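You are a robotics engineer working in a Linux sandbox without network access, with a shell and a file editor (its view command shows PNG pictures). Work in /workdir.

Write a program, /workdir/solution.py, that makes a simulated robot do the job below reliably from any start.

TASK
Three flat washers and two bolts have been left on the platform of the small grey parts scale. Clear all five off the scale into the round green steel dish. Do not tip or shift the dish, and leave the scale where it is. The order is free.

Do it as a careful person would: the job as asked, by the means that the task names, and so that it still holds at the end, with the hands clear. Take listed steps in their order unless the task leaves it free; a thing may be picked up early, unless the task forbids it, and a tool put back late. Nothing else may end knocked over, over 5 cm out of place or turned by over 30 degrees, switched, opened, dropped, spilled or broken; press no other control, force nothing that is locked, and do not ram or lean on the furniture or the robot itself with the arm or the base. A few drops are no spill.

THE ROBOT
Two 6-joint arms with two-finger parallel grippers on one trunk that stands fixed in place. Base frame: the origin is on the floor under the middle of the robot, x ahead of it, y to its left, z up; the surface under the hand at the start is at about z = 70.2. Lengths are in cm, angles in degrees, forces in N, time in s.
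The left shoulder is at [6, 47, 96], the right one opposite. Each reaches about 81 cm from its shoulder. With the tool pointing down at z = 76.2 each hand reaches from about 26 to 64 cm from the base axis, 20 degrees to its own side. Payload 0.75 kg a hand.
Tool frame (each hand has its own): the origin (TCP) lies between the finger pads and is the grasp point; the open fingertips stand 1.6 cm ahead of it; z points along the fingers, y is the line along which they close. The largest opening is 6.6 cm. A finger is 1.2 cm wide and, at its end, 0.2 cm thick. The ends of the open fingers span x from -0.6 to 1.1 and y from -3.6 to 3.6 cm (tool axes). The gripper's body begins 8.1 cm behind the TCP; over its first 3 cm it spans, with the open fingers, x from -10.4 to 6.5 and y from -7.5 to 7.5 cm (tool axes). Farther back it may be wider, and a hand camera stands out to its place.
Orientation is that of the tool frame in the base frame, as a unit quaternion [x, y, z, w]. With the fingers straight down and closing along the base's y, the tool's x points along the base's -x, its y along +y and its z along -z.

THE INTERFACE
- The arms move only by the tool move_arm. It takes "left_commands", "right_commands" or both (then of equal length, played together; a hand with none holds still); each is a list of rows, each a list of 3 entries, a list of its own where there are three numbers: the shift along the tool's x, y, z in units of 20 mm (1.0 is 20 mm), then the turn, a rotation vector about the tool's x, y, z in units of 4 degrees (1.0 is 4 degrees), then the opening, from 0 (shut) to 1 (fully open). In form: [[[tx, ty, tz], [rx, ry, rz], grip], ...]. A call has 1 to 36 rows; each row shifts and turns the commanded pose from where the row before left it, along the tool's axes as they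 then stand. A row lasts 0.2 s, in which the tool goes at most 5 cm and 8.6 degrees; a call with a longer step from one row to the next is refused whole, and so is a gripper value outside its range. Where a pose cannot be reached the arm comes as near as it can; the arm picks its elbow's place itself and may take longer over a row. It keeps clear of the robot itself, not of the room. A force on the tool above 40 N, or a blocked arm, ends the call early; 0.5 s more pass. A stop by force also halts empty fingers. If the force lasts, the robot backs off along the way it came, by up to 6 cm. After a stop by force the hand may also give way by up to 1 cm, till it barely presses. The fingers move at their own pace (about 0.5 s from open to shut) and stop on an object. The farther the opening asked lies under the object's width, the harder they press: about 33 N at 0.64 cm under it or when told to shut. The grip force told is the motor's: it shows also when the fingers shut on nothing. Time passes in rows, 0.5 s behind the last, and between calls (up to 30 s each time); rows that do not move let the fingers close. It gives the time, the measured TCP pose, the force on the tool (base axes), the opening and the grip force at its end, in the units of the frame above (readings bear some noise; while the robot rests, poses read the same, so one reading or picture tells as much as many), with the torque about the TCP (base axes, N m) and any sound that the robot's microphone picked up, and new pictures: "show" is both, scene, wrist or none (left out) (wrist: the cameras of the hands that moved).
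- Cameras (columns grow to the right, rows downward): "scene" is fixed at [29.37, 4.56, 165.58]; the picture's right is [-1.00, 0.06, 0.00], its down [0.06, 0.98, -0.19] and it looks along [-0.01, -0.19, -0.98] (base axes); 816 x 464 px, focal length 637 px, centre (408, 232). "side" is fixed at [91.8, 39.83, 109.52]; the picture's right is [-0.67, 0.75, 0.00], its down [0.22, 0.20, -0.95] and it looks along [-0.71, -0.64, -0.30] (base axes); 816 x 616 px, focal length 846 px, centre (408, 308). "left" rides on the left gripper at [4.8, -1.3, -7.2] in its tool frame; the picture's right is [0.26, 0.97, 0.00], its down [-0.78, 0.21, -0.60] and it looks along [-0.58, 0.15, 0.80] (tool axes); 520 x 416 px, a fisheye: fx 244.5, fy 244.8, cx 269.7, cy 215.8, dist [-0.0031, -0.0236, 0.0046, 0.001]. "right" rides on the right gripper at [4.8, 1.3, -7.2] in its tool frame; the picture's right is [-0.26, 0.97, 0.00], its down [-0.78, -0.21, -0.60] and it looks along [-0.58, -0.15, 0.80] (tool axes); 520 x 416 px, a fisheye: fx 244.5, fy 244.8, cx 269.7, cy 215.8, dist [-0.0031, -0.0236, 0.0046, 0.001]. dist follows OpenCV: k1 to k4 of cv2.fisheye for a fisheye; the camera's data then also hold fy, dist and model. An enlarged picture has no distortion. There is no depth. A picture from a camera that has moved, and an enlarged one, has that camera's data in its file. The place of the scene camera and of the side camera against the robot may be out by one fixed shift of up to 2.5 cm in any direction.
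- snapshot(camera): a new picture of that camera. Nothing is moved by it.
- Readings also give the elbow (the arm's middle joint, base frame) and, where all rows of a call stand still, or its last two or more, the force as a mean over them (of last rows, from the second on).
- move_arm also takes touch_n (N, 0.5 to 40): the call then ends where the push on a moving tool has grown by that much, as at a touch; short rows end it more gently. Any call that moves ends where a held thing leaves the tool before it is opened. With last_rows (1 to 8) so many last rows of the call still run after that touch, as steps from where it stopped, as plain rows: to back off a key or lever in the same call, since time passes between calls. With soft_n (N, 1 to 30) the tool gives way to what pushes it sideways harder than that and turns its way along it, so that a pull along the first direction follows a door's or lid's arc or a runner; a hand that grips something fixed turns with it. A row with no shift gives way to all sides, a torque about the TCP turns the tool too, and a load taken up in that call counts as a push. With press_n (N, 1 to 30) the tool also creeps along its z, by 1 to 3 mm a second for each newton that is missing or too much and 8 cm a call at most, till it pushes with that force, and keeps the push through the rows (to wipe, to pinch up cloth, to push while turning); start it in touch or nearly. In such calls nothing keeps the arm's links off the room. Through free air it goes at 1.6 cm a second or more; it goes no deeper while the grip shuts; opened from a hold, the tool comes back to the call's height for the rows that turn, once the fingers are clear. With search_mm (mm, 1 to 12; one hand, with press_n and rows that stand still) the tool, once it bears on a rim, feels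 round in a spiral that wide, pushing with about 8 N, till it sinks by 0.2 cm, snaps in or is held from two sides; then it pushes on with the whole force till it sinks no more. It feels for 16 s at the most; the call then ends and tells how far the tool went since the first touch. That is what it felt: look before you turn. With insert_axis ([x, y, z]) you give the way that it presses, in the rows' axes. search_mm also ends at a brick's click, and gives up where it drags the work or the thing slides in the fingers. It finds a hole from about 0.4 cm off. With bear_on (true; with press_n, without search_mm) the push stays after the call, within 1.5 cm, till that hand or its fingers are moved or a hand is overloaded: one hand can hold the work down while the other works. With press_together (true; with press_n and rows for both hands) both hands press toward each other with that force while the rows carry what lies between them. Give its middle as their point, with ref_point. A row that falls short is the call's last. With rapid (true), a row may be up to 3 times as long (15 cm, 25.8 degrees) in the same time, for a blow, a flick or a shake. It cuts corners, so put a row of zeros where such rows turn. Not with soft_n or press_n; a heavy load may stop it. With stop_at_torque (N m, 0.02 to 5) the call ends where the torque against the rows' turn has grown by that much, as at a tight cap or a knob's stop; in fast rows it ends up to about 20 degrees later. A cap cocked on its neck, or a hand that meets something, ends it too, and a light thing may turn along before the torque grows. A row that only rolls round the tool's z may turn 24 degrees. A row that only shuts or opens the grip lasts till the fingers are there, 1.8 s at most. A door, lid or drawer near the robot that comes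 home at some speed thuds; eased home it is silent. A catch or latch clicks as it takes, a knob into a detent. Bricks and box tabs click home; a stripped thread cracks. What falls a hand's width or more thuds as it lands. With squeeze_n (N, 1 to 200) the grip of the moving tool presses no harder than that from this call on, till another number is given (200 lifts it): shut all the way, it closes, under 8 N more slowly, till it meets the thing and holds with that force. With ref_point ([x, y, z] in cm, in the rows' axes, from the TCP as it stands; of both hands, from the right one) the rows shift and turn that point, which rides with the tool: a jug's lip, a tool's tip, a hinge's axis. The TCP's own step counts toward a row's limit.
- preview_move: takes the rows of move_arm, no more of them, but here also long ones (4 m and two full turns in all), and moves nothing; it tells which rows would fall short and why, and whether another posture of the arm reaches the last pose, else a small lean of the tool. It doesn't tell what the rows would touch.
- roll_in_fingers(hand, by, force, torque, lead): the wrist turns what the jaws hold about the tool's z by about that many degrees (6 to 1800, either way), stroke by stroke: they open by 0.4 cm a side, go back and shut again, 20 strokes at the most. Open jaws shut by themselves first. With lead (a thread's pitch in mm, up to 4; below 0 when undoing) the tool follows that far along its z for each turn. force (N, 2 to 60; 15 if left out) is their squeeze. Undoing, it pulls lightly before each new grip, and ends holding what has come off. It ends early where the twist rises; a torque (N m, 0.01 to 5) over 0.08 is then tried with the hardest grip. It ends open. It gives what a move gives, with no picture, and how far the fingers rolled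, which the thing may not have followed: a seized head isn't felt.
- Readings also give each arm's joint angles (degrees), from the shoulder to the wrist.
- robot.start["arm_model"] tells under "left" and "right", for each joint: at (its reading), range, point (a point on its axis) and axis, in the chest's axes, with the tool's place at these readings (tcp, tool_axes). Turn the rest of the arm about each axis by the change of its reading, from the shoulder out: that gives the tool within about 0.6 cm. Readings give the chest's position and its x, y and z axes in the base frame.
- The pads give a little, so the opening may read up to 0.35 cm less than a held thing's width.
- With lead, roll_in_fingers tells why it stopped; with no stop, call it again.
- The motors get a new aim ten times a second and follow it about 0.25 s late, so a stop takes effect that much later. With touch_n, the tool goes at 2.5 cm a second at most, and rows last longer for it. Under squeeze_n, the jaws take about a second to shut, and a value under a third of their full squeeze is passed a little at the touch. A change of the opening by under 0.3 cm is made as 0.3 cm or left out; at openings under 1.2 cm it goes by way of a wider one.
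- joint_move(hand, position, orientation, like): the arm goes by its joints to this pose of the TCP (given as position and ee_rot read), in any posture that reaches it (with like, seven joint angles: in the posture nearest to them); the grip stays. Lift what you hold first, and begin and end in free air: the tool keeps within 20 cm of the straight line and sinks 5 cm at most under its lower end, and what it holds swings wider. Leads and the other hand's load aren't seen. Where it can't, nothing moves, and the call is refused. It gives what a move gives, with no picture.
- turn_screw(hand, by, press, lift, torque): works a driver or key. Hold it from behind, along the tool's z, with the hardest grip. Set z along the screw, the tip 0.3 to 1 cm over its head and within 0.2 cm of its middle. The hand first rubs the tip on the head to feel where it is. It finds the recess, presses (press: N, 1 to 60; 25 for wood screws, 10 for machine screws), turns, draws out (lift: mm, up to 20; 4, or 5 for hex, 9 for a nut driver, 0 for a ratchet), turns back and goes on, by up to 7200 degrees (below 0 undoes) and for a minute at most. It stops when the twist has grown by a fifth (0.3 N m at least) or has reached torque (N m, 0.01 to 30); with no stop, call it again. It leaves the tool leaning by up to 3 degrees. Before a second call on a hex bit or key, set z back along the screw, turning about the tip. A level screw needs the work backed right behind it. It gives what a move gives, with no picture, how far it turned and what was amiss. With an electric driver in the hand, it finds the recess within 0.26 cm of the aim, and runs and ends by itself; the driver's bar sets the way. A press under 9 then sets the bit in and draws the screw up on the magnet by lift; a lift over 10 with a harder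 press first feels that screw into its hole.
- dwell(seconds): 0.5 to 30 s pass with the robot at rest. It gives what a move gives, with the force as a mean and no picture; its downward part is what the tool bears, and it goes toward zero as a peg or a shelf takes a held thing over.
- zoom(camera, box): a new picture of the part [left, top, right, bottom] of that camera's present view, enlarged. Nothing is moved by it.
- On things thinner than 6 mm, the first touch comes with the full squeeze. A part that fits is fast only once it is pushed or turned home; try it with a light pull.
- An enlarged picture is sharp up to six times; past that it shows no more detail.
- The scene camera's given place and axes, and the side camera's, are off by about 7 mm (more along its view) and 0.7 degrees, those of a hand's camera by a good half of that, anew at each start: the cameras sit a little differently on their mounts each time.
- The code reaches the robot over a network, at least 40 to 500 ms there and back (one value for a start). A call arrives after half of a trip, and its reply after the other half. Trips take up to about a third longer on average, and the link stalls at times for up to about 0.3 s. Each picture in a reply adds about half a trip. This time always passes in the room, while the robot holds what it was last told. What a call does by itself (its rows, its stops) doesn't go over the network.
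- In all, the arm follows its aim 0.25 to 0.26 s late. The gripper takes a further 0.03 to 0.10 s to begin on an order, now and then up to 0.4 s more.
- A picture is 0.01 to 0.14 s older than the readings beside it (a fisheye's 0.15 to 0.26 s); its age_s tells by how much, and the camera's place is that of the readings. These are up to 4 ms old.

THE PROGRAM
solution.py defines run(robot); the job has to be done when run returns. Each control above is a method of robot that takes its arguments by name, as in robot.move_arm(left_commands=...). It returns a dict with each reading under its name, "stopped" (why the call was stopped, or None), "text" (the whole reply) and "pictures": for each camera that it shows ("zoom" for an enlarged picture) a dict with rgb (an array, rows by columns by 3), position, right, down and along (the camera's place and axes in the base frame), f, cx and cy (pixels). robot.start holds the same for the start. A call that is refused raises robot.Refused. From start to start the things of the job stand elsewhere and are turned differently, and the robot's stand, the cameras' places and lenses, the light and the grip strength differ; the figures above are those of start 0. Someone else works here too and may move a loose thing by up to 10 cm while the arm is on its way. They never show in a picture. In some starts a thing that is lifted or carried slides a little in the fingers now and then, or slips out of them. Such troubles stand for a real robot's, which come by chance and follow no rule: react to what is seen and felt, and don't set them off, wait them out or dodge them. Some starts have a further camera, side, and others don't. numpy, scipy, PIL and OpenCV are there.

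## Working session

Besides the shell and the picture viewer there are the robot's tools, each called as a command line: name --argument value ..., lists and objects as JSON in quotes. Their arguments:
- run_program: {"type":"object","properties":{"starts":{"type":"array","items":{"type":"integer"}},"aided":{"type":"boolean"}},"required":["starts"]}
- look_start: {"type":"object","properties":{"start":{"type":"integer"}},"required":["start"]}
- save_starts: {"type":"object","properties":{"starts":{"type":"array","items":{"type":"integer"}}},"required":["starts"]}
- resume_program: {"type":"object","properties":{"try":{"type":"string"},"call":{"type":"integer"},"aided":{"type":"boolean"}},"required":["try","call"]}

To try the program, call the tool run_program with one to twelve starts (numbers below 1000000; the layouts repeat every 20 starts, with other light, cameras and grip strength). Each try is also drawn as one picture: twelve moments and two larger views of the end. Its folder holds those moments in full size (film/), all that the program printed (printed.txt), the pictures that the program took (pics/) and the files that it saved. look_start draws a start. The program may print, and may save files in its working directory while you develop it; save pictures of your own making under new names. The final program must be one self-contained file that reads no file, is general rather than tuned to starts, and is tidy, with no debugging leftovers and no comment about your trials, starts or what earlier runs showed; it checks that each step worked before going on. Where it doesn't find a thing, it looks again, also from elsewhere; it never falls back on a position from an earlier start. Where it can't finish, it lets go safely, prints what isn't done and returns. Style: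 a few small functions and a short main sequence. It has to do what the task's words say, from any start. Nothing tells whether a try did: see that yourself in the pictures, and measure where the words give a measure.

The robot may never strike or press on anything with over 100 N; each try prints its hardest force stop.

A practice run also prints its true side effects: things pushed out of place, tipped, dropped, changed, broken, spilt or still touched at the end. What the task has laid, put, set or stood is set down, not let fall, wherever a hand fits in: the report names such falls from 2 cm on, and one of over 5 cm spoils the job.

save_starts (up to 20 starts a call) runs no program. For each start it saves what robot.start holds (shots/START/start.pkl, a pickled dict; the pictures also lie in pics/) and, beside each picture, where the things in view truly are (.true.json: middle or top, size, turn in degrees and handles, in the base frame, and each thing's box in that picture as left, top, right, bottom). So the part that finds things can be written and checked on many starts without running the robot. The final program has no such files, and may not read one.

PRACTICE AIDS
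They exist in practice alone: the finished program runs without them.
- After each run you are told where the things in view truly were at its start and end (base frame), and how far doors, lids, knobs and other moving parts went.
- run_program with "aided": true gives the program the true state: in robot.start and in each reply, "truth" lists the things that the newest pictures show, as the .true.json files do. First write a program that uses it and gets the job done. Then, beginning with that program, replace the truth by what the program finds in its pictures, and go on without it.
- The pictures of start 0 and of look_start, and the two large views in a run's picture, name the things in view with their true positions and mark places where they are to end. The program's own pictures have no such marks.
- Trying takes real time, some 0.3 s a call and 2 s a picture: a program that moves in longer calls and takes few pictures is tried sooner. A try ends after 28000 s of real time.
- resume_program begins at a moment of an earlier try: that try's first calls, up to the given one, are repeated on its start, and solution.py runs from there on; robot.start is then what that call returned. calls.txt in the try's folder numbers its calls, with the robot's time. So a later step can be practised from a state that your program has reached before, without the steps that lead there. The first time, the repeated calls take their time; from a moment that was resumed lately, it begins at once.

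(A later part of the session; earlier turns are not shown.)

```bash
cd /workdir/dev && cat src/10_head.py src/20_view.py src/30_scene.py src/40_map.py
```

```text
"""Clear three washers and two bolts off the parts scale into the green dish.

The scene camera's picture of the bench serves as a map. Hand pictures are matched against its grain, which
tells where a hand truly is. Lengths are in cm, angles in degrees, places in the frame of that map.
"""
import copy
from collections import Counter
from dataclasses import dataclass

import cv2
import numpy as np
from scipy import ndimage, optimize
from scipy.spatial.transform import Rotation

BENCH_Z = 70.2
SCALE_Z, SCALE_HALF, SCALE_CORNER = BENCH_Z + 1.8, np.array([8.4, 10.9]), 2.0
BUTTON = np.array([5.5, -8.6])                    # the tare button, in the scale's own axes
DISH_RADIUS, DISH_FLOOR_Z, DISH_RIM_Z = 6.2, BENCH_Z + 0.4, BENCH_Z + 3.6
UP = np.array([0.0, 0.0, 1.0])


# ---------------------------------------------------------------- pictures

def unit(angle):
    return np.stack([np.cos(np.radians(angle)), np.sin(np.radians(angle))], -1)


def turned(xy, angle):
    return np.asarray(xy) @ np.array([unit(angle), unit(angle + 90)])


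def distance(a, b):
    return np.linalg.norm(a - b, axis=-1)


def angle_between(a, b, period=360):
    return np.abs((a - b + period / 2) % period - period / 2)


def at_height(xy, z):
    xy = np.asarray(xy, float)
    return np.concatenate([xy, np.broadcast_to(z, xy.shape[:-1])[..., None]], -1)


def ring(xy, radius):
    return xy + radius * unit(np.arange(0, 360, 30))


def blur(image, sigma):
    return cv2.GaussianBlur(np.asarray(image, np.float32), (0, 0), sigma)


def correlate(image, kernel):
    return cv2.filter2D(np.asarray(image, np.float32), -1, kernel.astype(np.float32), borderType=cv2.BORDER_CONSTANT)


class Grid:
    """A square of cells on a level plane, res to the cm; rows run along x, columns along y."""

    def __init__(self, centre, half, res):
        steps = np.arange(-round(half * res), round(half * res) + 1) / res
        self.res = res
        self.xy = np.stack(np.meshgrid(centre[0] + steps, centre[1] + steps, indexing="ij"), -1)

    def peak(self, score):
        return self.xy.reshape(-1, 2)[score.argmax()], float(score.max())


class View:
    """A picture with its camera, pinhole or fisheye."""

    def __init__(self, picture):
        self.rgb = picture["rgb"]
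        self.position = np.array(picture["position"], float)
        self.rot = Rotation.from_matrix(np.array([picture["right"], picture["down"], picture["along"]]).T)
        self.focal = np.array([picture["f"], picture.get("fy", picture["f"])])
        self.centre = np.array([picture["cx"], picture["cy"]]) - 0.5
        self.size = np.array(self.rgb.shape[1::-1])
        self.dist = picture.get("dist")

    def placed(self, position, rot):
        view = copy.copy(self)
        view.position, view.rot = position, rot
        return view

    def stretch(self, angle):
        return 1 + sum(k * np.minimum(angle, 1.4) ** (2 * i + 2) for i, k in enumerate(self.dist))

    def project(self, points):
        local = (points - self.position) @ self.rot.as_matrix()
        side, depth = local[..., :2], local[..., 2:]
        if self.dist is None:
            return side / np.maximum(depth, 1e-3) * self.focal + self.centre
        radius = np.linalg.norm(side, axis=-1, keepdims=True) + 1e-9
        angle = np.arctan2(radius, depth)
        return side / radius * angle * self.stretch(angle) * self.focal + self.centre

    def hit(self, pixels, z):
        """Where the rays of these pixels meet the level plane at height z."""
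        side = (pixels - self.centre) / self.focal
        depth = np.ones_like(side[..., :1])
        if self.dist is not None:
            angle = radius = np.linalg.norm(side, axis=-1, keepdims=True) + 1e-9
            for _ in range(8):
                angle = radius / self.stretch(angle)
            side, depth = side / radius * np.sin(angle), np.cos(angle)
        ray = np.concatenate([side, depth], -1) @ self.rot.as_matrix().T
        return self.position[:2] + ray[..., :2] * (z - self.position[2]) / ray[..., 2:]

    def sample(self, xy, z):
        """The colours at an array of places on the level plane at height z; black outside the picture."""
        pixels = self.project(at_height(xy, z)).astype(np.float32)
        return cv2.remap(self.rgb, pixels, None, cv2.INTER_LINEAR).astype(np.float32)

    def box(self, points):
        """The part of the picture that holds these points."""
        pixels = self.project(points)
        low = np.clip(pixels.min(0), 0, self.size - 40)
        high = np.clip(pixels.max(0), low + 40, self.size)
        return [int(v) for v in (*low, *high)]


def lit(rgb):
    """Which cells show something other than the black robot or the void outside the picture."""
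    grey = rgb.mean(-1)
    return grey > 0.42 * np.percentile(grey[grey > 0], 90) if grey.any() else grey > 0


# ---------------------------------------------------------------- the scale and the dish

def plate_distance(local):
    """Signed distance from the edge of the scale's platform, for places in the scale's own axes."""
    over = np.abs(local) - SCALE_HALF + SCALE_CORNER
    return np.linalg.norm(np.maximum(over, 0), axis=-1) + np.minimum(over.max(-1), 0) - SCALE_CORNER


@dataclass
class Scale:
    xy: np.ndarray
    yaw: float

    def distance(self, xy):
        return plate_distance(turned(xy - self.xy, -self.yaw))

    def button(self):
        return self.xy + turned(BUTTON, self.yaw)


def spot_scale(view):
    """The scale, roughly: a plate of its size that is greyer than the bench around it."""
    grid, patch = Grid((45, 0), 45, 2), Grid((0, 0), 16, 2)
    rgb = view.sample(grid.xy, SCALE_Z)
    seen = lit(rgb)
    cool = np.log((rgb[..., 2] + 8) / (rgb[..., 0] + 8))
    cool = np.clip((cool - np.median(cool[seen])) / 0.05 - 1, -1, 1) * seen
    found = []
    for yaw in range(0, 180, 4):
        beyond = plate_distance(turned(patch.xy, -yaw))
        inside, around = beyond < 0, (beyond > 0.3) & (beyond < 3)
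        xy, score = grid.peak(correlate(cool, inside / inside.sum() - around / around.sum()))
        found.append((score, yaw, xy))
    score, yaw, xy = max(found, key=lambda item: item[0])
    note('spot_scale', score)
    return Scale(xy, yaw) if score > 0.7 else None


def fit_scale(view, scale):
    """The scale fitted to its edges, and how much larger it looks than it is."""
    sides = [(normal, along) for normal in (0, 90, 180, 270) for along in np.linspace(-1, 1, 25)]
    normals = unit(np.array([normal for normal, _ in sides]))
    rim = np.array([unit(n) * SCALE_HALF + along * unit(n + 90) * (SCALE_HALF - SCALE_CORNER) for n, along in sides])
    fit = np.array([*scale.xy, scale.yaw, 1.0])
    for reach, tolerance in ((1.2, 0.2), (0.5, 0.05)):
        offsets = np.arange(-reach, reach, 0.03)
        lines = fit[:2] + turned(rim[:, None] * fit[3] + normals[:, None] * offsets[:, None], fit[2])
        rgb = np.log(view.sample(lines, SCALE_Z - 0.1) + 8)
        step = np.linalg.norm(ndimage.gaussian_filter(rgb, (0.7, 2, 0), order=(0, 1, 0)), axis=-1)
        edge = lines[np.arange(len(lines)), step.argmax(1)]
        fit = optimize.least_squares(lambda x: plate_distance(turned(edge - x[:2], -x[2]) / x[3]), fit,
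                                     loss="cauchy", f_scale=tolerance, x_scale=[1, 1, 5, 0.1]).x
    ends = [Scale(fit[:2], fit[2]), Scale(fit[:2], fit[2] + 180)]
    disc = Grid((0, 0), 0.6, 10).xy
    return min(ends, key=lambda end: np.median(view.sample(end.button() + disc, SCALE_Z))), fit[3]


def spot_dish(view):
    """The middle of the dish: a round patch that is green at the height of the bench and of the rim alike."""
    grid = Grid((40, 0), 45, 5)
    green, other = True, False
    for z in (BENCH_Z, DISH_RIM_Z):
        rgb = view.sample(grid.xy, z)
        seen = lit(rgb)
        tint = blur(np.log(rgb + 8) @ [-0.75, 1, -0.25], 0.7)
        here = (tint > np.median(tint[seen]) + 0.1) & rgb.any(-1)
        green, other = green & here, other | (seen & ~here)
    radius = np.linalg.norm(Grid((0, 0), 8, 5).xy, axis=-1) - DISH_RADIUS
    template = -np.sign(radius) * (np.abs(radius) < 1.5)
    xy, score = grid.peak(correlate(1.0 * green - other, template / np.abs(template).sum()))
    note('spot_dish', score, xy)
    return xy if score > 0.3 else None


# ---------------------------------------------------------------- the map of the bench

def grain(view, grid):
    """The bench's fine pattern seen from straight above, and where it is in view."""
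    fine = np.mean([view.sample(grid.xy + 0.35 / grid.res * unit(a), BENCH_Z) for a in (45, 135, 225, 315)], 0)
    shade = np.log(fine.mean(-1) + 8)
    return blur(shade, 0.15 * grid.res) - blur(shade, 0.8 * grid.res), lit(fine)


def summit(score):
    """The place of the highest score to a fraction of a cell, or None if it lies on the border."""
    row, col = np.unravel_index(score.argmax(), score.shape)
    if not (0 < row < len(score) - 1 and 0 < col < len(score) - 1):
        return None
    lines = np.array([score[row - 1:row + 2, col], score[row, col - 1:col + 2]])
    return np.array([row, col]) + lines @ [-1, 0, 1] / (lines @ [-2, 4, -2] + 1e-9)


class BenchMap:
    """The bench's grain as the scene camera saw it."""

    PATCH = 12

    def __init__(self, view):
        self.grid = Grid((42, 0), 42, 6)
        self.grain, self.bare = grain(view, self.grid)

    def leave_out(self, scale, dish):
        self.bare &= scale.distance(self.grid.xy) > 1.2
        self.bare &= distance(self.grid.xy, dish) > DISH_RADIUS + 1.5

    def match(self, view, reach):
        """Patches of the bench: where this view puts them and where the map has them."""
        pattern, seen = grain(view, self.grid)
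        steep = distance(self.grid.xy, view.position[:2]) < 2.4 * (view.position[2] - BENCH_Z)
        half, search = self.PATCH, round(reach * self.grid.res)
        usable = ndimage.minimum_filter(seen & steep & self.bare, 2 * half + 3)
        wide, pairs = half + search, []
        for row in range(wide, len(pattern) - wide, half):
            for col in np.arange(wide, len(pattern) - wide, half):
                if not usable[row, col]:
                    continue
                score = cv2.matchTemplate(self.grain[row - wide:row + wide + 1, col - wide:col + wide + 1],
                                          pattern[row - half:row + half + 1, col - half:col + half + 1],
                                          cv2.TM_CCOEFF_NORMED)
                best = summit(score)
                if best is not None and score.max() > 0.45:
                    pairs.append(self.grid.xy[row, col] + [(0, 0), (best - search) / self.grid.res])
        return np.array(pairs).reshape(-1, 2, 2).swapaxes(0, 1)

    def locate(self, guess, doubt):
        """The view with its camera's true pose, or None; doubt is how far off the guess may be, in cm."""
        def moved(x):
            return guess.placed(guess.position + x[:3], Rotation.from_rotvec(x[3:], degrees=True) * guess.rot)

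        fit, spread = np.zeros(6), doubt * np.array([0.5, 0.5, 0.5, 1, 1, 1])
        for reach in (1.5 * doubt + 1, 1.0, 0.6):
            apparent, true = self.match(moved(fit), reach)
            if len(true) < 20:
                note('locate few', reach, len(true))
                return None
            pixels = moved(fit).project(at_height(apparent, BENCH_Z))
            fit[:2] += np.median(true - apparent, 0)
            fit = optimize.least_squares(
                lambda x: np.r_[(moved(x).hit(pixels, BENCH_Z) - true).ravel() * 7 / reach, x / spread],
                fit, loss="cauchy").x
        good = distance(moved(fit).hit(pixels, BENCH_Z), true) < 0.15
        note('locate', len(good), good.sum(), fit)
        return moved(fit) if good.sum() >= 20 and good.mean() > 0.6 else None
```

```bash
cd /workdir/dev && cat src/45_parts.py src/50_hand.py
```

```text
# ---------------------------------------------------------------- washers and bolts

WASHER_RADII, WASHER_HEIGHT = (1.2, 0.65), 0.25
SHANK_RADIUS, SHANK_LENGTH, HEAD_RADIUS, HEAD_LENGTH, BOLT_AXIS_HEIGHT = 0.5, 5.0, 0.92, 0.75, 0.7
WASHER_LEAST, BOLT_LEAST = 0.42, 0.45              # the scores from which a match counts


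@dataclass(eq=False)
class Part:
    kind: str
    xy: np.ndarray                                # a washer's middle, or the middle of a bolt's shank
    z: float                                      # of what it lies on
    score: float
    yaw: float = 0.0                              # from a bolt's head to its point

    def discs(self):
        """The part as upright discs: middle, radius and height."""
        if self.kind == "washer":
            return [(self.xy, WASHER_RADII[0], WASHER_HEIGHT)]
        shank = [(self.xy + along * unit(self.yaw), SHANK_RADIUS, 1.3) for along in np.linspace(-2, 2, 6)]
        return shank + [(self.xy - 2.6 * unit(self.yaw), HEAD_RADIUS, 1.8)]

    def outline(self):
        return at_height(np.concatenate([ring(xy, radius)[::3] for xy, radius, _ in self.discs()]), self.z)


def slope(shade, sigma):
    down, across = [ndimage.gaussian_filter(shade, sigma, order=order) for order in ((1, 0), (0, 1))]
    return down + 1j * across


def edge_field(shade, sigma, floor, strictness=1):
    """Which way sharp edges run, as complex numbers of doubled angle; all well over floor count alike.

    At a strictness of 3 single edges drop out too, and only fine ripples such as a thread are left.
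    """
    fine = slope(shade, sigma)
    way = np.exp(1j * np.angle(fine))
    sharp = np.maximum(np.abs(fine) - strictness * np.abs((slope(shade, 3 * sigma) / way).real), 0)
    return way ** 2 * sharp ** 2 / (sharp ** 2 + floor ** 2)


def picture_edges(view, grid, z, sigma, floor, strictness=1):
    grey = view.sample(grid.xy, z).mean(-1)
    usable = ndimage.minimum_filter(grey > 0.25 * np.median(grey[grey > 0] if grey.any() else 1), grid.res // 3)
    return edge_field(np.log(grey + 8), sigma, floor, strictness) * usable


def agreement(field, template):
    """How well the edges around each cell follow the template's, from -1 to 1."""
    return (correlate(field.real, template.real) + correlate(field.imag, template.imag)) / np.abs(template).sum()


def peaks(score, least, apart):
    return list(zip(*np.nonzero((score == ndimage.maximum_filter(score, 2 * apart + 1)) & (score > least))))


def washers_in(view, centre, z, half):
    grid = Grid(centre, half, 20)
    field = picture_edges(view, grid, z + WASHER_HEIGHT, 1.0, 0.006)
    patch = Grid((0, 0), 1.5, grid.res).xy @ [1, 1j]
    circles = [np.exp(2j * np.angle(patch) - ((np.abs(patch) - radius) / 0.05) ** 2) for radius in WASHER_RADII]
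    score = np.minimum(*[agreement(field, circle) for circle in circles])
    return [Part("washer", grid.xy[cell], z, score[cell]) for cell in peaks(score, WASHER_LEAST, grid.res)]


def bolt_edges(yaw, slant, res):
    """The edges of a lying bolt: flank, flank, head and point. Its picture shifts by slant per cm of height."""
    patch = Grid((0, 0), 5, res).xy
    ends = -SHANK_LENGTH / 2 + np.array([SHANK_LENGTH, 0, -HEAD_LENGTH])
    mask = np.zeros(patch.shape[:2], np.uint8)
    for radius, span in ((SHANK_RADIUS, ends[:2]), (HEAD_RADIUS, ends[1:])):
        points = np.array([turned((x, side), yaw) + up * slant for x in span for side, up in ring(0, radius)])
        cells = np.round((points[:, ::-1] * res + len(mask) // 2) * 16).astype(np.int32)
        cv2.fillConvexPoly(mask, cv2.convexHull(cells), 1, shift=4)
    along, across = np.moveaxis(turned(patch, -yaw), -1, 0)
    shank = np.abs(along - 0.3) < 2
    zones = [shank & (across > 0), shank & (across < 0), along < -1.7, along > 2.3]
    edges = edge_field(mask.astype(float), 1.0, 0.1) * np.array(zones)
    return edges / np.abs(edges).sum((1, 2), keepdims=True)


def thread_ripples(yaw, res):
    """Ripples across a bolt's shank, and none beside it."""
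    along, across = np.abs(np.moveaxis(turned(Grid((0, 0), 3.5, res).xy, -yaw), -1, 0))
    shank = np.maximum(1 - (across / 0.3) ** 2, 0) * (along < SHANK_LENGTH / 2)
    beside = (along < 3.2) & (across < 1.1) & ((across > SHANK_RADIUS) | (along > SHANK_LENGTH / 2))
    return np.exp(2j * np.radians(yaw)) * (shank / shank.sum() - beside / beside.sum())


def looks_brown(view, bolt):
    """Whether a match is warmer in colour than what lies beside it, as stains and gouges are and steel isn't."""
    patch = Grid((0, 0), 2.4, 5).xy
    warmth = np.log(view.sample(bolt.xy + turned(patch, bolt.yaw), bolt.z + BOLT_AXIS_HEIGHT) + 8) @ [1, 0, -1]
    across = np.abs(patch[..., 1])
    return np.median(warmth[across < 0.35]) > np.median(warmth[across > 1.1]) + 0.11


def bolts_in(view, centre, z, half, scale):
    grid, height = Grid(centre, half, 10), z + BOLT_AXIS_HEIGHT
    outline = picture_edges(view, Grid(centre, half, 20), height, 1.6, 0.004)[::2, ::2]
    outline *= np.abs(scale.distance(view.hit(view.project(at_height(grid.xy, height)), SCALE_Z)) - 0.1) > 0.4
    ripples = ndimage.gaussian_filter(picture_edges(view, Grid(centre, half, 40), height, 0.7, 0.01, 3), 2)[::4, ::4]
    slant = (centre - view.position[:2]) / (view.position[2] - height)
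    yaws, weights = np.arange(0, 360, 4), np.array([0.25, 0.25, 0.35, 0.15])
    templates = [bolt_edges(yaw, slant, grid.res) for yaw in yaws]
    threads = [agreement(ripples, thread_ripples(yaw, grid.res)) for yaw in yaws[yaws < 180]]
    scores = np.array([agreement(outline, np.tensordot(weights, edges, 1)) for edges in templates])
    scores += 2 * np.maximum(threads * 2, 0)
    padded, bolts = np.pad(outline, 5 * grid.res), []
    for row, col in peaks(scores.max(0), BOLT_LEAST, 12):
        best = scores[:, row, col].argmax()
        around = padded[row:row + 10 * grid.res + 1, col:col + 10 * grid.res + 1]
        left, right = (templates[best][:2] * around.conj()).real.sum((1, 2))
        score = scores[best, row, col] - 0.15 * abs(left - right)
        bolts.append(Part("bolt", grid.xy[row, col], z, score, yaws[best]))
        bolts[-1].thread = (threads * 2)[best][row, col]
    return [bolt for bolt in bolts if bolt.score > BOLT_LEAST and not looks_brown(view, bolt)]


# ---------------------------------------------------------------- the cameras and the hands

TIP = np.array([0.4, 0.0, 1.6])                   # between the ends of the fingers, in the tool's axes
WRIST = np.array([0.0, 0.0, -20.0])
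TIP_HALF_WIDTH, FULL_OPENING, ARM_LENGTH = 0.5, 6.6, 60.6
CARRY_Z = DISH_RIM_Z + 1.1                        # of the lowest point of a carried part
HOVER_Z = SCALE_Z + 20


def posture(heading, lean, roll=0.0):
    """The tool pointing down, its tip swung out by lean along heading and to the side by roll."""
    heading, lean, roll = np.broadcast_arrays(heading, lean, roll)
    return Rotation.from_euler("ZXY", np.stack([heading, roll, 180 - lean], -1), degrees=True)


def fingers(opening):
    """Points on the tapering fingers, from the tip, in the tool's axes."""
    return np.array([(across * (TIP_HALF_WIDTH + 0.35 * up), side * (opening / 2 + out * (0.2 + 0.38 * up)), -up)
                     for up in np.arange(0, 6.5, 0.7) for across in (-1, 0, 1) for side in (-1, 1) for out in (0, 1)])


def finger_corner(view, guess):
    """The inner near corner of a fingertip, in a view that is placed in the tool's axes; None if unclear."""
    grid, patch = Grid(guess, 1.8, 50), Grid((0, 0), 0.7, 50)
    back, out = -patch.xy[..., 0], patch.xy[..., 1] * np.sign(guess[1])
    finger = (out >= 0) & (back >= 0.38 * np.maximum(out - 0.15, 0))
    shade = np.log(view.sample(grid.xy, 0).mean(-1) + 8)
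    score = cv2.matchTemplate(shade - blur(shade, 5), blur(finger, 5) - blur(finger, 1), cv2.TM_CCOEFF_NORMED)
    best = summit(score)
    return None if best is None or score.max() < 0.55 else guess + (best - len(score) // 2) / grid.res


class Camera:
    """Takes pictures and gives them the pose that the camera is known to have."""

    def __init__(self, robot, name):
        self.robot, self.name = robot, name
        self.frame = View(robot.start["pictures"][name])

    def view(self, picture):
        view = View(picture)
        return view.placed(self.frame.position, view.rot)

    def box(self, points):
        return self.frame.box(points)

    def snapshot(self):
        return self.view(self.robot.snapshot(camera=self.name)["pictures"][self.name])

    def zoom(self, points):
        return self.view(self.robot.zoom(camera=self.name, box=self.box(points))["pictures"]["zoom"])


class Hand(Camera):
    """One arm. Its tip and rot are the true pose: the readings, corrected by what its camera saw last."""

    def __init__(self, robot, name):
        super().__init__(robot, name)
        self.shoulder = np.array(robot.start["chest position"]) + robot.start["arm_model"][name]["point"][1]
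        self.shift, self.twist, self.doubt = np.zeros(3), Rotation.identity(), 4.5
        self.take(robot.start)
        self.aim, self.opening, self.parked = (self.read_tip, self.read_rot), FULL_OPENING, False
        self.mount_rot = self.read_rot.inv() * self.frame.rot
        self.mount = self.read_rot.inv().apply(self.frame.position - self.read_tip)
        self.lens = self.mount                    # where the camera truly sits, from the tip

    def take(self, reply):
        self.read_rot = Rotation.from_quat(reply[f"{self.name}_ee_rot"])
        self.read_tip = np.array(reply[f"{self.name}_position"]) + self.read_rot.apply(TIP)
        self.width = reply[f"{self.name}_grip_width"]

    @property
    def tip(self):
        return self.read_tip + self.shift

    @property
    def rot(self):
        return self.twist * self.read_rot

    def view(self, picture):
        view = View(picture)
        read_rot = view.rot * self.mount_rot.inv()
        tip = view.position - read_rot.apply(self.mount) + self.shift
        return view.placed(tip + (self.twist * read_rot).apply(self.lens), self.twist * view.rot)

    def box(self, points):
        return self.frame.placed(self.tip + self.rot.apply(self.lens), self.rot * self.mount_rot).box(points)

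    def find_itself(self, bench):
        """Match a picture against the map and, if that works, correct the pose by it."""
        def tip_of(view):
            return view.position - (view.rot * self.mount_rot.inv()).apply(self.lens)

        if self.lens is self.mount and self.opening > 2:
            self.find_fingertips()
        guess = self.snapshot()
        true = bench.locate(guess, self.doubt)
        keep('self', true or guess)
        if true is not None:
            self.shift = self.shift + tip_of(true) - tip_of(guess)
            self.twist = true.rot * guess.rot.inv() * self.twist
            self.doubt = 1.0
            note('found itself', self.name, self.shift, self.twist.as_rotvec(degrees=True))

    def find_fingertips(self):
        """Measure where the camera sits against the fingertips' near corners, if both are seen."""
        corners = np.array([[TIP_HALF_WIDTH, side * self.width / 2] for side in (-1, 1)])
        around = at_height(np.concatenate([ring(corner, 2.0) for corner in corners]), 0)
        view = self.zoom(self.tip + self.rot.apply(around)).placed(self.mount, self.mount_rot)
        keep('fingers', view, corners)
        seen = [finger_corner(view, corner) for corner in corners]
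        note('fingertips', self.name, seen)
        if seen[0] is not None and seen[1] is not None and abs(seen[1][0] - seen[0][0]) < 0.15:
            shrink = self.width / distance(*seen)
            self.lens = at_height(corners.mean(0), 0) + shrink * (self.mount - at_height(np.mean(seen, 0), 0))
            note('lens', self.lens - self.mount)

    def bearing(self, xy):
        way = xy - self.shoulder[:2]
        return np.degrees(np.arctan2(way[1], way[0]))

    def reaches(self, tip, rot):
        """Whether the arm gets there short of full stretch and of the shoulder's lower stop."""
        wrist = tip - self.shift + (self.twist.inv() * rot).apply(WRIST - TIP) - self.shoulder
        span = np.linalg.norm(wrist, axis=-1)
        upper_arm = np.degrees(np.arccos(np.minimum(span / ARM_LENGTH, 1)) + np.arcsin(wrist[..., 2] / span))
        return (span < ARM_LENGTH - 1.5) & (upper_arm > 12.5)

    def can_take(self, tip, rot):
        rows = self.rows(tip - self.shift, self.twist.inv() * rot, 1)
        note('preview', self.robot.preview_move(**{f"{self.name}_commands": rows})["text"][:170])
        return "fall short" not in self.robot.preview_move(**{f"{self.name}_commands": rows})["text"]

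    def rows(self, tip, rot, count):
        """Rows that take the commanded pose straight to this one."""
        start, start_rot = self.aim
        turn = (start_rot.inv() * rot).as_rotvec(degrees=True)
        share = np.linspace(0, 1, count + 1)[:, None]
        rots = start_rot * Rotation.from_rotvec(share * turn, degrees=True)
        steps = rots[:-1].inv().apply(np.diff(start + share * (tip - start) - rots.apply(TIP), axis=0))
        return [[(step / 2).tolist(), (turn / count / 4).tolist(), self.opening / FULL_OPENING] for step in steps]

    def stream(self, tip, rot, pace, rest):
        """Send the rows to a pose. Gives the last reply, and whether all rows ran in full."""
        turn = np.degrees((self.aim[1].inv() * rot).magnitude())
        rows = self.rows(tip, rot, int(max(distance(tip, self.aim[0]) / pace, turn / min(3 * pace, 7))) + 1)
        rows += [[[0, 0, 0], [0, 0, 0], self.opening / FULL_OPENING]] * rest
        for first in range(0, len(rows), 36):
            reply = self.robot.move_arm(**{f"{self.name}_commands": rows[first:first + 36]})
            self.take(reply)
            if reply["stopped"] or "out of reach" in reply["text"]:
                note('STOPPED', reply["stopped"], [l for l in reply["text"].split('\n') if 'reach' in l], self.tip, self.width)
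                self.aim = self.read_tip, self.read_rot
                return reply, False
        self.aim = tip, rot
        note('play', self.name[0], 'tip', self.tip, 'lag', self.read_tip - tip, 'w', self.width, 'Fz', reply[f"{self.name}_force"][2])
        return reply, True

    def play(self, tip, rot, pace=1.0, rest=1):
        """Command a pose as the readings have it, at pace cm a row. False if it stopped or fell short.

        The friction of a stretched arm can set off a force stop by itself, so a slower second go is allowed.
        """
        self.parked = False
        reply, done = self.stream(tip, rot, pace, rest)
        if not done and "force" in (reply["stopped"] or ""):
            reply, done = self.stream(tip, rot, pace / 2, rest)
        return done

    def go(self, tip, rot, pace=3.0):
        """Head for a true pose; friction leaves the tool up to some 2 cm behind."""
        return self.play(tip - self.shift, self.twist.inv() * rot, pace)

    def nudge(self, tip, rot):
        """Move the command by as much as the tool still lies from a true pose."""
        turn = self.twist.inv() * rot * self.read_rot.inv()
        return self.play(self.aim[0] + tip - self.tip, turn * self.aim[1])

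    def grip(self, opening):
        self.opening = opening
        return self.play(*self.aim, rest=5)

    def ease(self):
        """Take the downward push off the arm; its friction keeps it where it is."""
        return self.play(self.aim[0] + 0.3 * UP, self.aim[1])

    def touch_down(self, tip, rot):
        """Lower the fingertips onto the surface that this pose lies on. True if they met it there."""
        moving = self.nudge(tip, rot)
        while moving and self.tip[2] > tip[2] - 1:
            height = self.tip[2]
            moving = self.play(self.aim[0] - 0.4 * UP, self.aim[1])
            if moving and height - self.tip[2] < 0.1 and self.tip[2] < tip[2] + 0.7:
                note('touch', self.tip - tip, (self.rot * rot.inv()).as_rotvec(degrees=True))
                self.shift[2] += tip[2] - self.tip[2]
                return self.ease()
            moving = moving and self.aim[0][2] > self.read_tip[2] - 1.4
        return False

    def lift(self, load):
        """Raise the load, given as points in the tool's axes, to the carrying height. True once it is there."""
        for _ in range(5):
            short = CARRY_Z - self.tip[2] - self.rot.apply(load)[:, 2].min()
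            if short < 0.45:
                return True
            if not self.play(self.aim[0] + max(short, 0.8) * UP, self.aim[1]):
                break
        return False

    def carry(self, load, xy, rot):
        """Take the load over a place at the carrying height, in short legs that make up for the arm's sag."""
        if not self.lift(load):
            return False
        start, start_rot = self.tip[:2], self.rot
        turn = (start_rot.inv() * rot).as_rotvec(degrees=True)
        legs = int(max(distance(xy, start) / 3.5, np.linalg.norm(turn) / 12)) + 1
        for leg in range(1, legs + 1):
            now = start_rot * Rotation.from_rotvec(min(1.3 * leg / legs, 1) * turn, degrees=True)
            sag = self.aim[0][2] - self.read_tip[2]
            if leg == 1 and sag > 1.5:
                sag -= 0.7                        # part of the lag from lifting goes as the arm sets off
            z = CARRY_Z + sag - now.apply(load)[:, 2].min()
            if not (self.go(at_height(start + leg / legs * (xy - start), z), now, 1.5) and self.lift(load)):
                return False
            note('   low point', (self.tip + self.rot.apply(load))[:, 2].min(), held())
        return True

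    def rise(self):
        """Go straight up, clear of the scale and the dish."""
        if self.tip[2] < DISH_RIM_Z + 5:
            self.go(at_height(self.tip[:2], DISH_RIM_Z + 9), self.rot, 2.0)

    def withdraw(self):
        """Go up and back towards the shoulder, clear of everything on the bench."""
        self.rise()
        if self.tip[2] < HOVER_Z - 3:
            self.go(at_height(self.tip[:2] - 8 * unit(self.bearing(self.tip[:2])), HOVER_Z + 2), self.rot)

    def park(self):
        """Get out of the scene camera's way."""
        if not self.parked:
            self.withdraw()
            self.opening = FULL_OPENING
            self.parked = self.go(self.shoulder + [25, 0, 3], posture(0, 0))
```

```bash
cd /workdir/dev && cat src/60_place.py src/70_plan.py src/80_main.py; cat resume.py build.py
```

```text
# ---------------------------------------------------------------- the workplace

WANTED = {"washer": 3, "bolt": 2}
BENCH_MIDDLE = np.array([40.0, 0.0])


class Workplace:
    """The hands, and what has been seen of the bench so far."""

    def __init__(self, robot):
        self.scene, self.hands = Camera(robot, "scene"), [Hand(robot, "left"), Hand(robot, "right")]
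        self.scale = self.dish = None
        self.in_dish, self.delivered, self.tries = [], Counter(), []
        self.park_hands()
        size = self.find_scale(self.scene)
        if size is not None:
            position = self.scene.frame.position
            position[2] = SCALE_Z + (position[2] - SCALE_Z) / size
        self.bench = BenchMap(self.scene.snapshot())

    def park_hands(self, but=None):
        for hand in self.hands:
            if hand is not but:
                hand.park()

    def nearest_hands(self, xy):
        return sorted(self.hands, key=lambda hand: distance(hand.shoulder[:2], xy))

    def hover(self, hand, xy, z):
        """Bring a hand high over a place, with its camera looking down on it."""
        self.park_hands(but=hand)
        hand.withdraw()
        rots = posture(hand.bearing(xy), np.arange(15, 46))
        axes = rots.apply(UP)
        tips = at_height(xy, z) + axes * (HOVER_Z - z) / axes[:, 2:]
        least_lean = hand.reaches(tips, rots).argmax()
        hand.opening = 5.0
        hand.go(tips[least_lean], rots[least_lean])
        hand.find_itself(self.bench)

    def eyes(self, xy, z):
        """One camera after the other, each with a clear view of this place."""
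        self.park_hands()
        yield self.scene
        for hand in self.nearest_hands(xy):
            self.hover(hand, xy, z)
            yield hand

    def find_scale(self, camera):
        """Note where the scale stands. Gives how much larger it looks than it is, or None if it isn't seen."""
        scale = spot_scale(camera.snapshot())
        if scale is not None:
            scale, size = fit_scale(camera.zoom(at_height(ring(scale.xy, 15), SCALE_Z)), scale)
            note('scale', scale, size)
            if abs(size - 1) < 0.08:
                self.scale = scale
                return size
        return None

    def find_dish(self, camera):
        dish = spot_dish(camera.snapshot())
        if dish is not None:
            self.dish = dish
        return dish is not None

    def find_scale_and_dish(self):
        found = (any(self.find_scale(camera) for camera in self.eyes(BENCH_MIDDLE, SCALE_Z))
                 and any(self.find_dish(camera) for camera in self.eyes(BENCH_MIDDLE, BENCH_Z)))
        if found:
            self.bench.leave_out(self.scale, self.dish)
        return found

    def floor_at(self, xy):
        if distance(xy, self.dish) < DISH_RADIUS:
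            return DISH_FLOOR_Z
        return SCALE_Z if self.scale.distance(xy) < 0 else BENCH_Z

    def parts_seen(self, camera, xy, z, half):
        """The parts that lie around a place, at its height."""
        view = camera.zoom(at_height(ring(xy, half), z))
        parts = washers_in(view, xy, z, half) + bolts_in(view, xy, z, half, self.scale)
        keep('parts', view, xy, z, half, (self.scale.xy, self.scale.yaw), [part.__dict__ for part in parts], truth(self))
        note('seen by', camera.name, told(self, parts))
        return [part for part in parts if self.floor_at(part.xy) == z]

    def look_into_dish(self, camera):
        seen = self.parts_seen(camera, self.dish, DISH_FLOOR_Z, DISH_RADIUS + 1)
        self.in_dish += seen
        self.delivered |= Counter(part.kind for part in seen if part.score > 0.55)
        note('DELIVERED', dict(self.delivered))

    def missing(self):
        return Counter(WANTED) - self.delivered

    def search(self):
        """What one look after the other shows of parts outside the dish: on the scale, then on the bench."""
        for camera in self.eyes(self.scale.xy, SCALE_Z):
            yield self.parts_seen(camera, self.scale.xy, SCALE_Z, 14)
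            if camera is not self.scene and not self.missing():
                return
        for camera in self.eyes(self.dish, DISH_FLOOR_Z):
            self.look_into_dish(camera)
            if not self.missing():
                return
        spots = [(self.dish + self.scale.xy) / 2, self.dish, *ring(self.scale.xy, 13)[::2]]
        self.park_hands()
        for spot in spots:
            yield self.strays(self.scene, spot)
        for spot in spots:
            hand = self.nearest_hands(spot)[0]
            self.hover(hand, spot, BENCH_Z)
            yield self.strays(hand, spot)

    def strays(self, camera, xy):
        return [part for part in self.parts_seen(camera, xy, BENCH_Z, 13) if part.kind in self.missing()]

    def tries_at(self, part):
        return [plan for xy, plan in self.tries if distance(xy, part.xy) < 1.5]

    def clearance(self, points, floor, parts):
        """How far each set of points keeps from the dish, the scale, its button and these parts."""
        xy, z = points[..., :2], points[..., 2]
        things = [(distance(xy, self.dish) - DISH_RADIUS, DISH_RIM_Z), (self.scale.distance(xy), SCALE_Z),
                  (distance(xy, self.scale.button()) - 1, SCALE_Z + 0.4)]
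        things += [(distance(xy, middle) - radius, part.z + height)
                   for part in parts for middle, radius, height in part.discs()]
        gaps = [np.hypot(np.maximum(gap, 0), np.maximum(z - top, 0)) for gap, top in things if top > floor]
        return np.min(gaps, (0, -1))

    def dish_relief(self, xy):
        """The height of the dish and of what lies in it, with a sloping skirt around everything."""
        things = [(DISH_RADIUS - 0.55 - distance(xy, self.dish), DISH_RIM_Z + 0.3 - DISH_FLOOR_Z)]
        things += [(distance(xy, middle) - radius, height)
                   for part in self.in_dish for middle, radius, height in part.discs()]
        return DISH_FLOOR_Z + np.max([np.clip(1 - 2 * gap, 0, 1) * height for gap, height in things], 0)


# ---------------------------------------------------------------- choosing poses

OPENINGS = {"washer": 3.6, "bolt": 2.5}
HELD_WIDTHS = {"washer": 2 * WASHER_RADII[0], "bolt": 2 * SHANK_RADIUS}
RELEASE_GAP = 0.8
GRIPPER_BODY = np.array([(x, side * y, -10) for x, y in ((-10.8, 3), (-3, 7.5), (2.5, 7.5), (6, 2)) for side in (-1, 1)])
ROBOT_FRONT_X = 19.0                              # the gripper's body keeps ahead of this, in the base frame


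@dataclass
class Plan:
    hand: Hand
    tip: np.ndarray
    rot: Rotation
    cost: float


def all_postures(*choices):
    """Every combination of headings, leans, rolls and further choices, followed by their postures."""
    columns = [column.ravel() for column in np.meshgrid(*choices)]
    return *columns, posture(*columns[:3])


def swept(rots, points):
    """Points of the tool as seen from its tip in base axes, for each of many postures."""
    return np.swapaxes(rots.as_matrix() @ points.T, -1, -2)


def cheapest(hand, tips, rots, cost):
    """The cheapest of these poses that the arm can take, or None."""
    rear = (tips - hand.shift)[:, 0] + swept(rots, GRIPPER_BODY)[..., 0].min(-1)
    cost = np.where(hand.reaches(tips, rots), cost + 30 * np.maximum(ROBOT_FRONT_X - rear, 0), np.inf)
    for _ in range(8):
        best = cost.argmin()
        if np.isinf(cost[best]):
            break
        if hand.can_take(tips[best], rots[best]):
            note('plan', hand.name, tips[best], angles(rots[best]), cost[best], 'near', rear[best])
            return Plan(hand, tips[best], rots[best], cost[best])
        cost[(rots * rots[best].inv()).magnitude() < np.radians(10)] = np.inf
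    return None


def washer_seat(rot):
    """The slope of the fingers' ends, and how far from their lower corner a washer's middle belongs."""
    rise = -rot.apply([1, 0, 0])[..., 2]
    return rise, np.minimum(TIP_HALF_WIDTH, 0.07 / np.maximum(np.abs(rise), 1e-3))


def grasp_tip(part, rot):
    """Where the tip has to be for the open fingers to stand on either side of the part."""
    z = part.z - swept(rot, fingers(OPENINGS[part.kind]))[..., 2].min(-1)
    rise, seat = washer_seat(rot)
    ahead = np.sign(rise) * (TIP_HALF_WIDTH - seat) * (part.kind == "washer")
    return at_height(part.xy - ahead[..., None] * rot.apply([1, 0, 0])[..., :2], z)


def grasp_choices(part, bearing):
    """Headings, postures, shifts from the part's middle and costs of all the ways to close on it.

    The far shifts stand one finger on a washer's rim, so that the closing jaws draw it out of a corner.
    """
    leans = np.arange(-20, 42, 2)
    if part.kind == "washer":
        heading, lean, _, aside, rots = all_postures(bearing + np.arange(-100, 101, 10), leans, [0], [-2.9, 0, 2.9])
        along, cost = 0 * aside, 30 * np.abs(aside)
    else:
        heading, lean, roll, along, aside, rots = all_postures(
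            part.yaw + np.array([-10, 0, 10, 170, 180, 190]), leans[::2], np.arange(-24, 25, 6),
            [-1.2, 0, 1.2], [-0.6, 0, 0.6])
        cost = 1.5 * angle_between(heading, part.yaw, 180) + 1.5 * np.abs(roll) + 30 * np.hypot(along / 2, aside)
    shifts = along[:, None] * unit(heading) + aside[:, None] * unit(heading + 90)
    return heading, rots, at_height(shifts, 0), cost + np.abs(lean)


def plan_grasp(place, hand, part, others):
    """The most upright grasp that is in reach, clear of everything and unlike those that failed."""
    bearing = hand.bearing(part.xy)
    heading, rots, shifts, cost = grasp_choices(part, bearing)
    tips = grasp_tip(part, rots) + shifts
    points = tips[:, None] + swept(rots, fingers(OPENINGS[part.kind]))
    cost += 0.1 * angle_between(heading, bearing) + 90 * np.maximum(0.8 - place.clearance(points, part.z, others), 0)
    cost[(angle_between(heading, bearing) > 110) | (place.clearance(points, part.z, []) < 0.25)] = np.inf
    for tried in place.tries_at(part):
        if tried and tried.hand is hand:
            cost += 20 * ((rots * tried.rot.inv()).magnitude() < np.radians(25))
    return cheapest(hand, tips, rots, cost)


def load_of(part, tip, rot):
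    """The part's outline in the tool's axes, once jaws at this pose have closed and centred it."""
    load = rot.inv().apply(part.outline() - tip)
    return load - [0, load[:, 1].mean(), 0]


def plan_release(place, hand, part, load, rot):
    """A pose near rot that sets the load down about level on a free part of the dish's floor, clear of its wall."""
    heading, lean, roll, rots = all_postures(hand.bearing(place.dish) + np.arange(-75, 76, 15),
                                             np.arange(-16, 41, 8), np.arange(-24, 25, 8))
    offsets = swept(rots, np.concatenate([load, fingers(HELD_WIDTHS[part.kind] + RELEASE_GAP)]))
    hang = -offsets[..., 2].min(-1)
    below_rim = offsets[..., 2] + hang[:, None] < DISH_RIM_Z - DISH_FLOOR_Z + 0.5
    awkward = 25 * hang + 0.3 * np.hypot(lean, roll) + 0.1 * np.degrees((rots * rot.inv()).magnitude())
    tips, costs = [], []
    for spot in np.concatenate([[(0, 0)], ring(0, 1.0)[::2], ring(0, 1.8)]):
        z = (place.dish_relief(place.dish + spot + offsets[..., :2]) - offsets[..., 2]).max(-1)
        to_wall = DISH_RADIUS - (np.linalg.norm(spot + offsets[..., :2], axis=-1) * below_rim).max(-1)
        tips.append(at_height(np.tile(place.dish + spot, (len(z), 1)), z + 0.7))
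        costs.append(awkward + 40 * (z - DISH_FLOOR_Z - hang) + 100 * np.maximum(1.6 - to_wall, 0) - np.hypot(*spot))
    return cheapest(hand, np.concatenate(tips), Rotation.concatenate([rots] * len(tips)), np.concatenate(costs))


def effort(place, part, grasp):
    """What a grasp costs together with the release that follows from it."""
    release = plan_release(place, grasp.hand, part, load_of(part, grasp.tip, grasp.rot), grasp.rot)
    return grasp.cost + release.cost / 2 if release else np.inf


# ---------------------------------------------------------------- the job

def next_part(place):
    """The part to fetch next, washers first, and the others in sight; None when no look shows one."""
    for parts in place.search():
        fresh = [part for part in parts if len(place.tries_at(part)) < 4]
        if fresh:
            part = min(fresh, key=lambda part: (len(place.tries_at(part)), part.kind == "bolt", -part.score))
            return part, [other for other in parts if other is not part]
    return None, []


def look_again(place, hand, part, half=5.0):
    """The part as the hand sees it now, or None if it isn't there, and its neighbours."""
    seen = place.parts_seen(hand, part.xy, part.z, half)
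    same = [other for other in seen if other.kind == part.kind and distance(other.xy, part.xy) < 1.5
            and angle_between(other.yaw, part.yaw, 180) < 15]
    found = max(same, key=lambda other: other.score, default=None)
    return found, [other for other in seen if other is not found]


def check_washer(place, hand, part):
    """A last look from close by: the washer, as it was if the fingers hide it, or None if it has moved."""
    if part.kind != "washer":
        return part
    found, others = look_again(place, hand, part, 3.0)
    return found if found or others else part


def close_in(place, hand, part, rot, shift):
    """Stand the open fingers on either side of the part, looking on the way. Gives the part, or None."""
    hand.opening = OPENINGS[part.kind]
    if not hand.go(grasp_tip(part, rot) + shift + 8 * UP, rot):
        return None
    hand.find_itself(place.bench)
    part = look_again(place, hand, part)[0] or part
    if not hand.go(grasp_tip(part, rot) + shift + 3.5 * UP, rot):
        return None
    part = look_again(place, hand, part)[0]
    if part is None or not hand.nudge(grasp_tip(part, rot) + shift + UP, rot):
        return None
    part = check_washer(place, hand, part)
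    if part is None or not hand.touch_down(grasp_tip(part, rot) + shift, rot):
        return None
    return check_washer(place, hand, part)


def well_seated(hand, part, miss):
    """Whether fingers that stand so far from their aim would still close well on the part."""
    along, across, _ = np.abs(hand.rot.inv().apply(miss))
    note('SEAT', hand.rot.inv().apply(miss), washer_seat(hand.rot)[1])
    return part.kind == "bolt" or (along < 0.05 + 0.55 * washer_seat(hand.rot)[1] and across < 0.45)


def holds(hand, part):
    return hand.opening == 0 and -0.4 < hand.width - HELD_WIDTHS[part.kind] < 0.05


def choose_grasp(place, part, others):
    """The better hand's plan, made anew after a look from above, and the part as seen then."""
    plans = [plan for hand in place.hands if (plan := plan_grasp(place, hand, part, others))]
    if not plans:
        return None, part
    hand = min(plans, key=lambda plan: effort(place, part, plan)).hand
    place.hover(hand, part.xy, part.z)
    seen, neighbours = look_again(place, hand, part, 9.0)
    return plan_grasp(place, hand, seen or part, others + neighbours), seen or part


def grasp(place, part, others):
    """Close a hand on the part. Gives the hand and the part as it was last seen, or None if that failed."""
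    note('==== GRASP', told(place, [part]))
    plan, part = choose_grasp(place, part, others)
    place.tries.append((part.xy, plan))
    if plan is None:
        return None
    hand, shift = plan.hand, plan.tip - grasp_tip(part, plan.rot)
    allowance = -0.45 * plan.rot.apply(UP)[:2]    # leaning fingers slide on a little as they touch down
    for _ in range(4):
        part = close_in(place, hand, part, plan.rot, shift + at_height(allowance, 0))
        if part is None:
            break
        miss = grasp_tip(part, hand.rot) + shift - hand.tip
        if well_seated(hand, part, miss):
            if hand.grip(0) and holds(hand, part):
                return hand, part
            if hand.width > 0.2:
                hand.grip(OPENINGS[part.kind])
            break
        allowance += np.clip(miss[:2] / 2, -0.2, 0.2)
    return None


def release(hand, tip, rot):
    """Lower the load to this pose, let go and rise. True if the hand got there still holding it."""
    arrived = hand.go(tip + 1.0 * UP, rot, 1.0) and hand.nudge(tip, rot) and hand.ease() and hand.width > 0.5
    note('RELEASE', hand.tip - tip, held())
    hand.grip(max(hand.width + RELEASE_GAP, 1.5))
    hand.rise()
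    hand.grip(FULL_OPENING)
    return arrived


def over_dish(place, hand, part, load):
    """Carry the load over the dish and see that the dish is there. Gives the pose for the release, or None."""
    for _ in range(3):
        plan, expected = plan_release(place, hand, part, load, hand.rot), place.dish
        if plan is None or not hand.carry(load, plan.tip[:2], plan.rot) or not holds(hand, part):
            break
        hand.find_itself(place.bench)
        if place.find_dish(hand):
            if distance(place.dish, expected) < 1:
                return plan.tip + at_height(place.dish - expected, 0), plan.rot
        elif not place.find_dish(place.scene):
            break
    return None


def deliver(place, hand, part):
    """Take the held part into the dish; if that can't be done, put it back where it lay."""
    tip, rot = hand.tip, hand.rot
    load = load_of(part, tip, rot)
    pose = over_dish(place, hand, part, load)
    if pose:
        arrived = release(hand, *pose)
        if arrived and place.find_dish(hand) and place.floor_at(pose[0][:2]) == DISH_FLOOR_Z:
            place.delivered[part.kind] += 1
        place.look_into_dish(hand)
    elif holds(hand, part):
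        hand.carry(load, tip[:2], rot)
        release(hand, tip + 0.3 * UP, rot)
    else:
        place.park_hands()
        place.look_into_dish(place.scene)


def run(robot):
    place = Workplace(robot)
    for _ in range(24):
        if not place.find_scale_and_dish():
            print("The scale or the dish could not be found.")
            break
        part, others = next_part(place)
        if part is None:
            break
        held_part = grasp(place, part, others)
        if held_part:
            deliver(place, *held_part)
    place.park_hands()
    for kind, count in place.missing().items():
        print(f"Not done: {count} of the {WANTED[kind]} {kind}s not seen in the dish.")
_run2=run
class Shim:
    def __init__(s,r):
        s._r=r; s.start=dict(r.start); s.Refused=r.Refused
        s.start['pictures']={c:r.snapshot(camera=c)['pictures'][c] for c in('scene','left','right')}
        s.start['arm_model']={'left': {'point': [[6.0, 47.0, -4.8], [6.0, 47.0, 0.0], [6.0, 47.0, 0.0], [14.9, 35.66, 26.98], [27.23, 19.95, 27.88], [33.4, 12.09, 28.33], [33.33, 12.21, 17.85]]}, 'right': {'point': [[6.0, -47.0, -4.81], [6.0, -47.0, 0.0], [6.0, -47.0, 0.0], [17.56, -39.98, 27.43], [34.5, -29.71, 24.68], [42.97, -24.57, 23.31], [42.88, -24.65, 12.84]]}}
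    def __getattr__(s,n): return getattr(s._r,n)
def run(robot): _run2(Shim(robot))
import sys,glob,re,ast
src=''.join(open(f).read() for f in sorted(glob.glob('/workdir/dev/src/*.py')))
if sys.argv[1]=='dev':
    out=src+open('/workdir/dev/rec.py').read()
else:
    lines=src.split('\n'); drop=set()
    for node in ast.walk(ast.parse(src)):
        if isinstance(node,ast.Expr) and isinstance(node.value,ast.Call) and getattr(node.value.func,'id','') in('note','keep'):
            drop|=set(range(node.lineno-1,node.end_lineno))
    out='\n'.join(l for i,l in enumerate(lines) if i not in drop and '.thread =' not in l).rstrip()+'\n'
    assert not re.search(r'\b(note|keep|told|truth|held)\(',out)
compile(out,'solution.py','exec')
open(sys.argv[2] if len(sys.argv)>2 else '/workdir/solution.py','w').write(out); print(len(out.split('\n')),'lines')
```

resume_program --try "016_start66" --call 225 --aided true

```text
start 66: the program ran to its end; ended at 916 s after 245 calls; force stops 0; side effects: none; picture: runs/017_start66/film.png
truly, at the start (base frame, cm): bolt middle [47.0, -6.0, 72.9], turned 14.0 degrees; washer dish middle [26.5, -11.0, 72.0], turned -99.0 degrees; bolt middle [49.0, -13.7, 72.9], turned 14.0 degrees; washer middle [40.0, -6.8, 72.1], turned -76.0 degrees; washer middle [41.3, -11.6, 72.1], turned -76.0 degrees; washer middle [42.5, -16.5, 72.1], turned -76.0 degrees; parts scale middle [46.6, -12.3, 71.1], turned 14.0 degrees; fuel bottle cap middle [60.0, -35.0, 88.6], turned -90.0 degrees; fuel bottle middle [60.0, -35.0, 79.7], turned -90.0 degrees; parts scale tare button middle [54.1, -19.3, 72.1], slid to -0.0 (shut 0.0, open 0.2); spark plugs carton middle [56.5, 22.5, 72.9], turned -99.0 degrees; funnel middle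 [62.0, -49.0, 75.2], turned -90.0 degrees
truly, at the end (base frame, cm): bolt middle [26.2, -12.8, 71.5], turned 1.0 degrees; washer dish middle [26.5, -11.0, 72.0], turned -99.0 degrees; bolt middle [29.9, -13.9, 73.2], turned 13.0 degrees; washer middle [27.7, -10.8, 70.7], turned -81.0 degrees; washer middle [37.2, -12.6, 70.3], turned -77.0 degrees; washer middle [30.6, -12.7, 70.7], turned -71.0 degrees; parts scale middle [46.6, -12.3, 71.1], turned 14.0 degrees; crimper anvil middle [51.9, 64.4, 81.9], slid to -0.0 (shut 0.0, open 1.1); fuel bottle cap middle [60.0, -35.0, 88.6], turned -90.0 degrees; rubber mallet middle [39.4, 60.3, 73.2], turned -126.0 degrees; right tool box latch middle [56.8, 38.8, 76.4], turned to 0.0 degrees (shut 0.0, open 60.0); crimper jaws middle [48.3, 63.9, 72.8], turned to -0.0 degrees (shut 0.0, open 6.0); fuel bottle middle [60.0, -35.0, 79.7], turned -90.0 degrees; left tool box latch middle [56.0, 66.7, 76.4], turned to 0.0 degrees (shut 0.0, open 60.0); hose clips carton middle [56.5, -65.5, 73.7], turned -76.0 degrees; funnel middle [62.0, -49.0, 75.2], turned -90.0 degrees
truly, parts that move: parts scale tare button slides from 0 (shut) to 2 (open) mm: -0 at the start, -0 to -0 on the way, -0 at the end; crimper anvil slides from 0 (shut) to 11 (open) mm: -0 at the start, -0 to -0 on the way, -0 at the end; right tool box latch turns from 0 (shut) to 60 (open) degrees: 0 at the start, 0 to 0 on the way, 0 at the end; crimper jaws turns from 0 (shut) to 6 (open) degrees: -0 at the start, -0 to -0 on the way, -0 at the end; left tool box latch turns from 0 (shut) to 60 (open) degrees: 0 at the start, 0 to 0 on the way, 0 at the end; tool box lid turns from 0 (shut) to 100 (open) degrees: -0 at the start, -0 to -0 on the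 way, -0 at the end
Not done: 1 of the 3 washers not seen in the dish.
```

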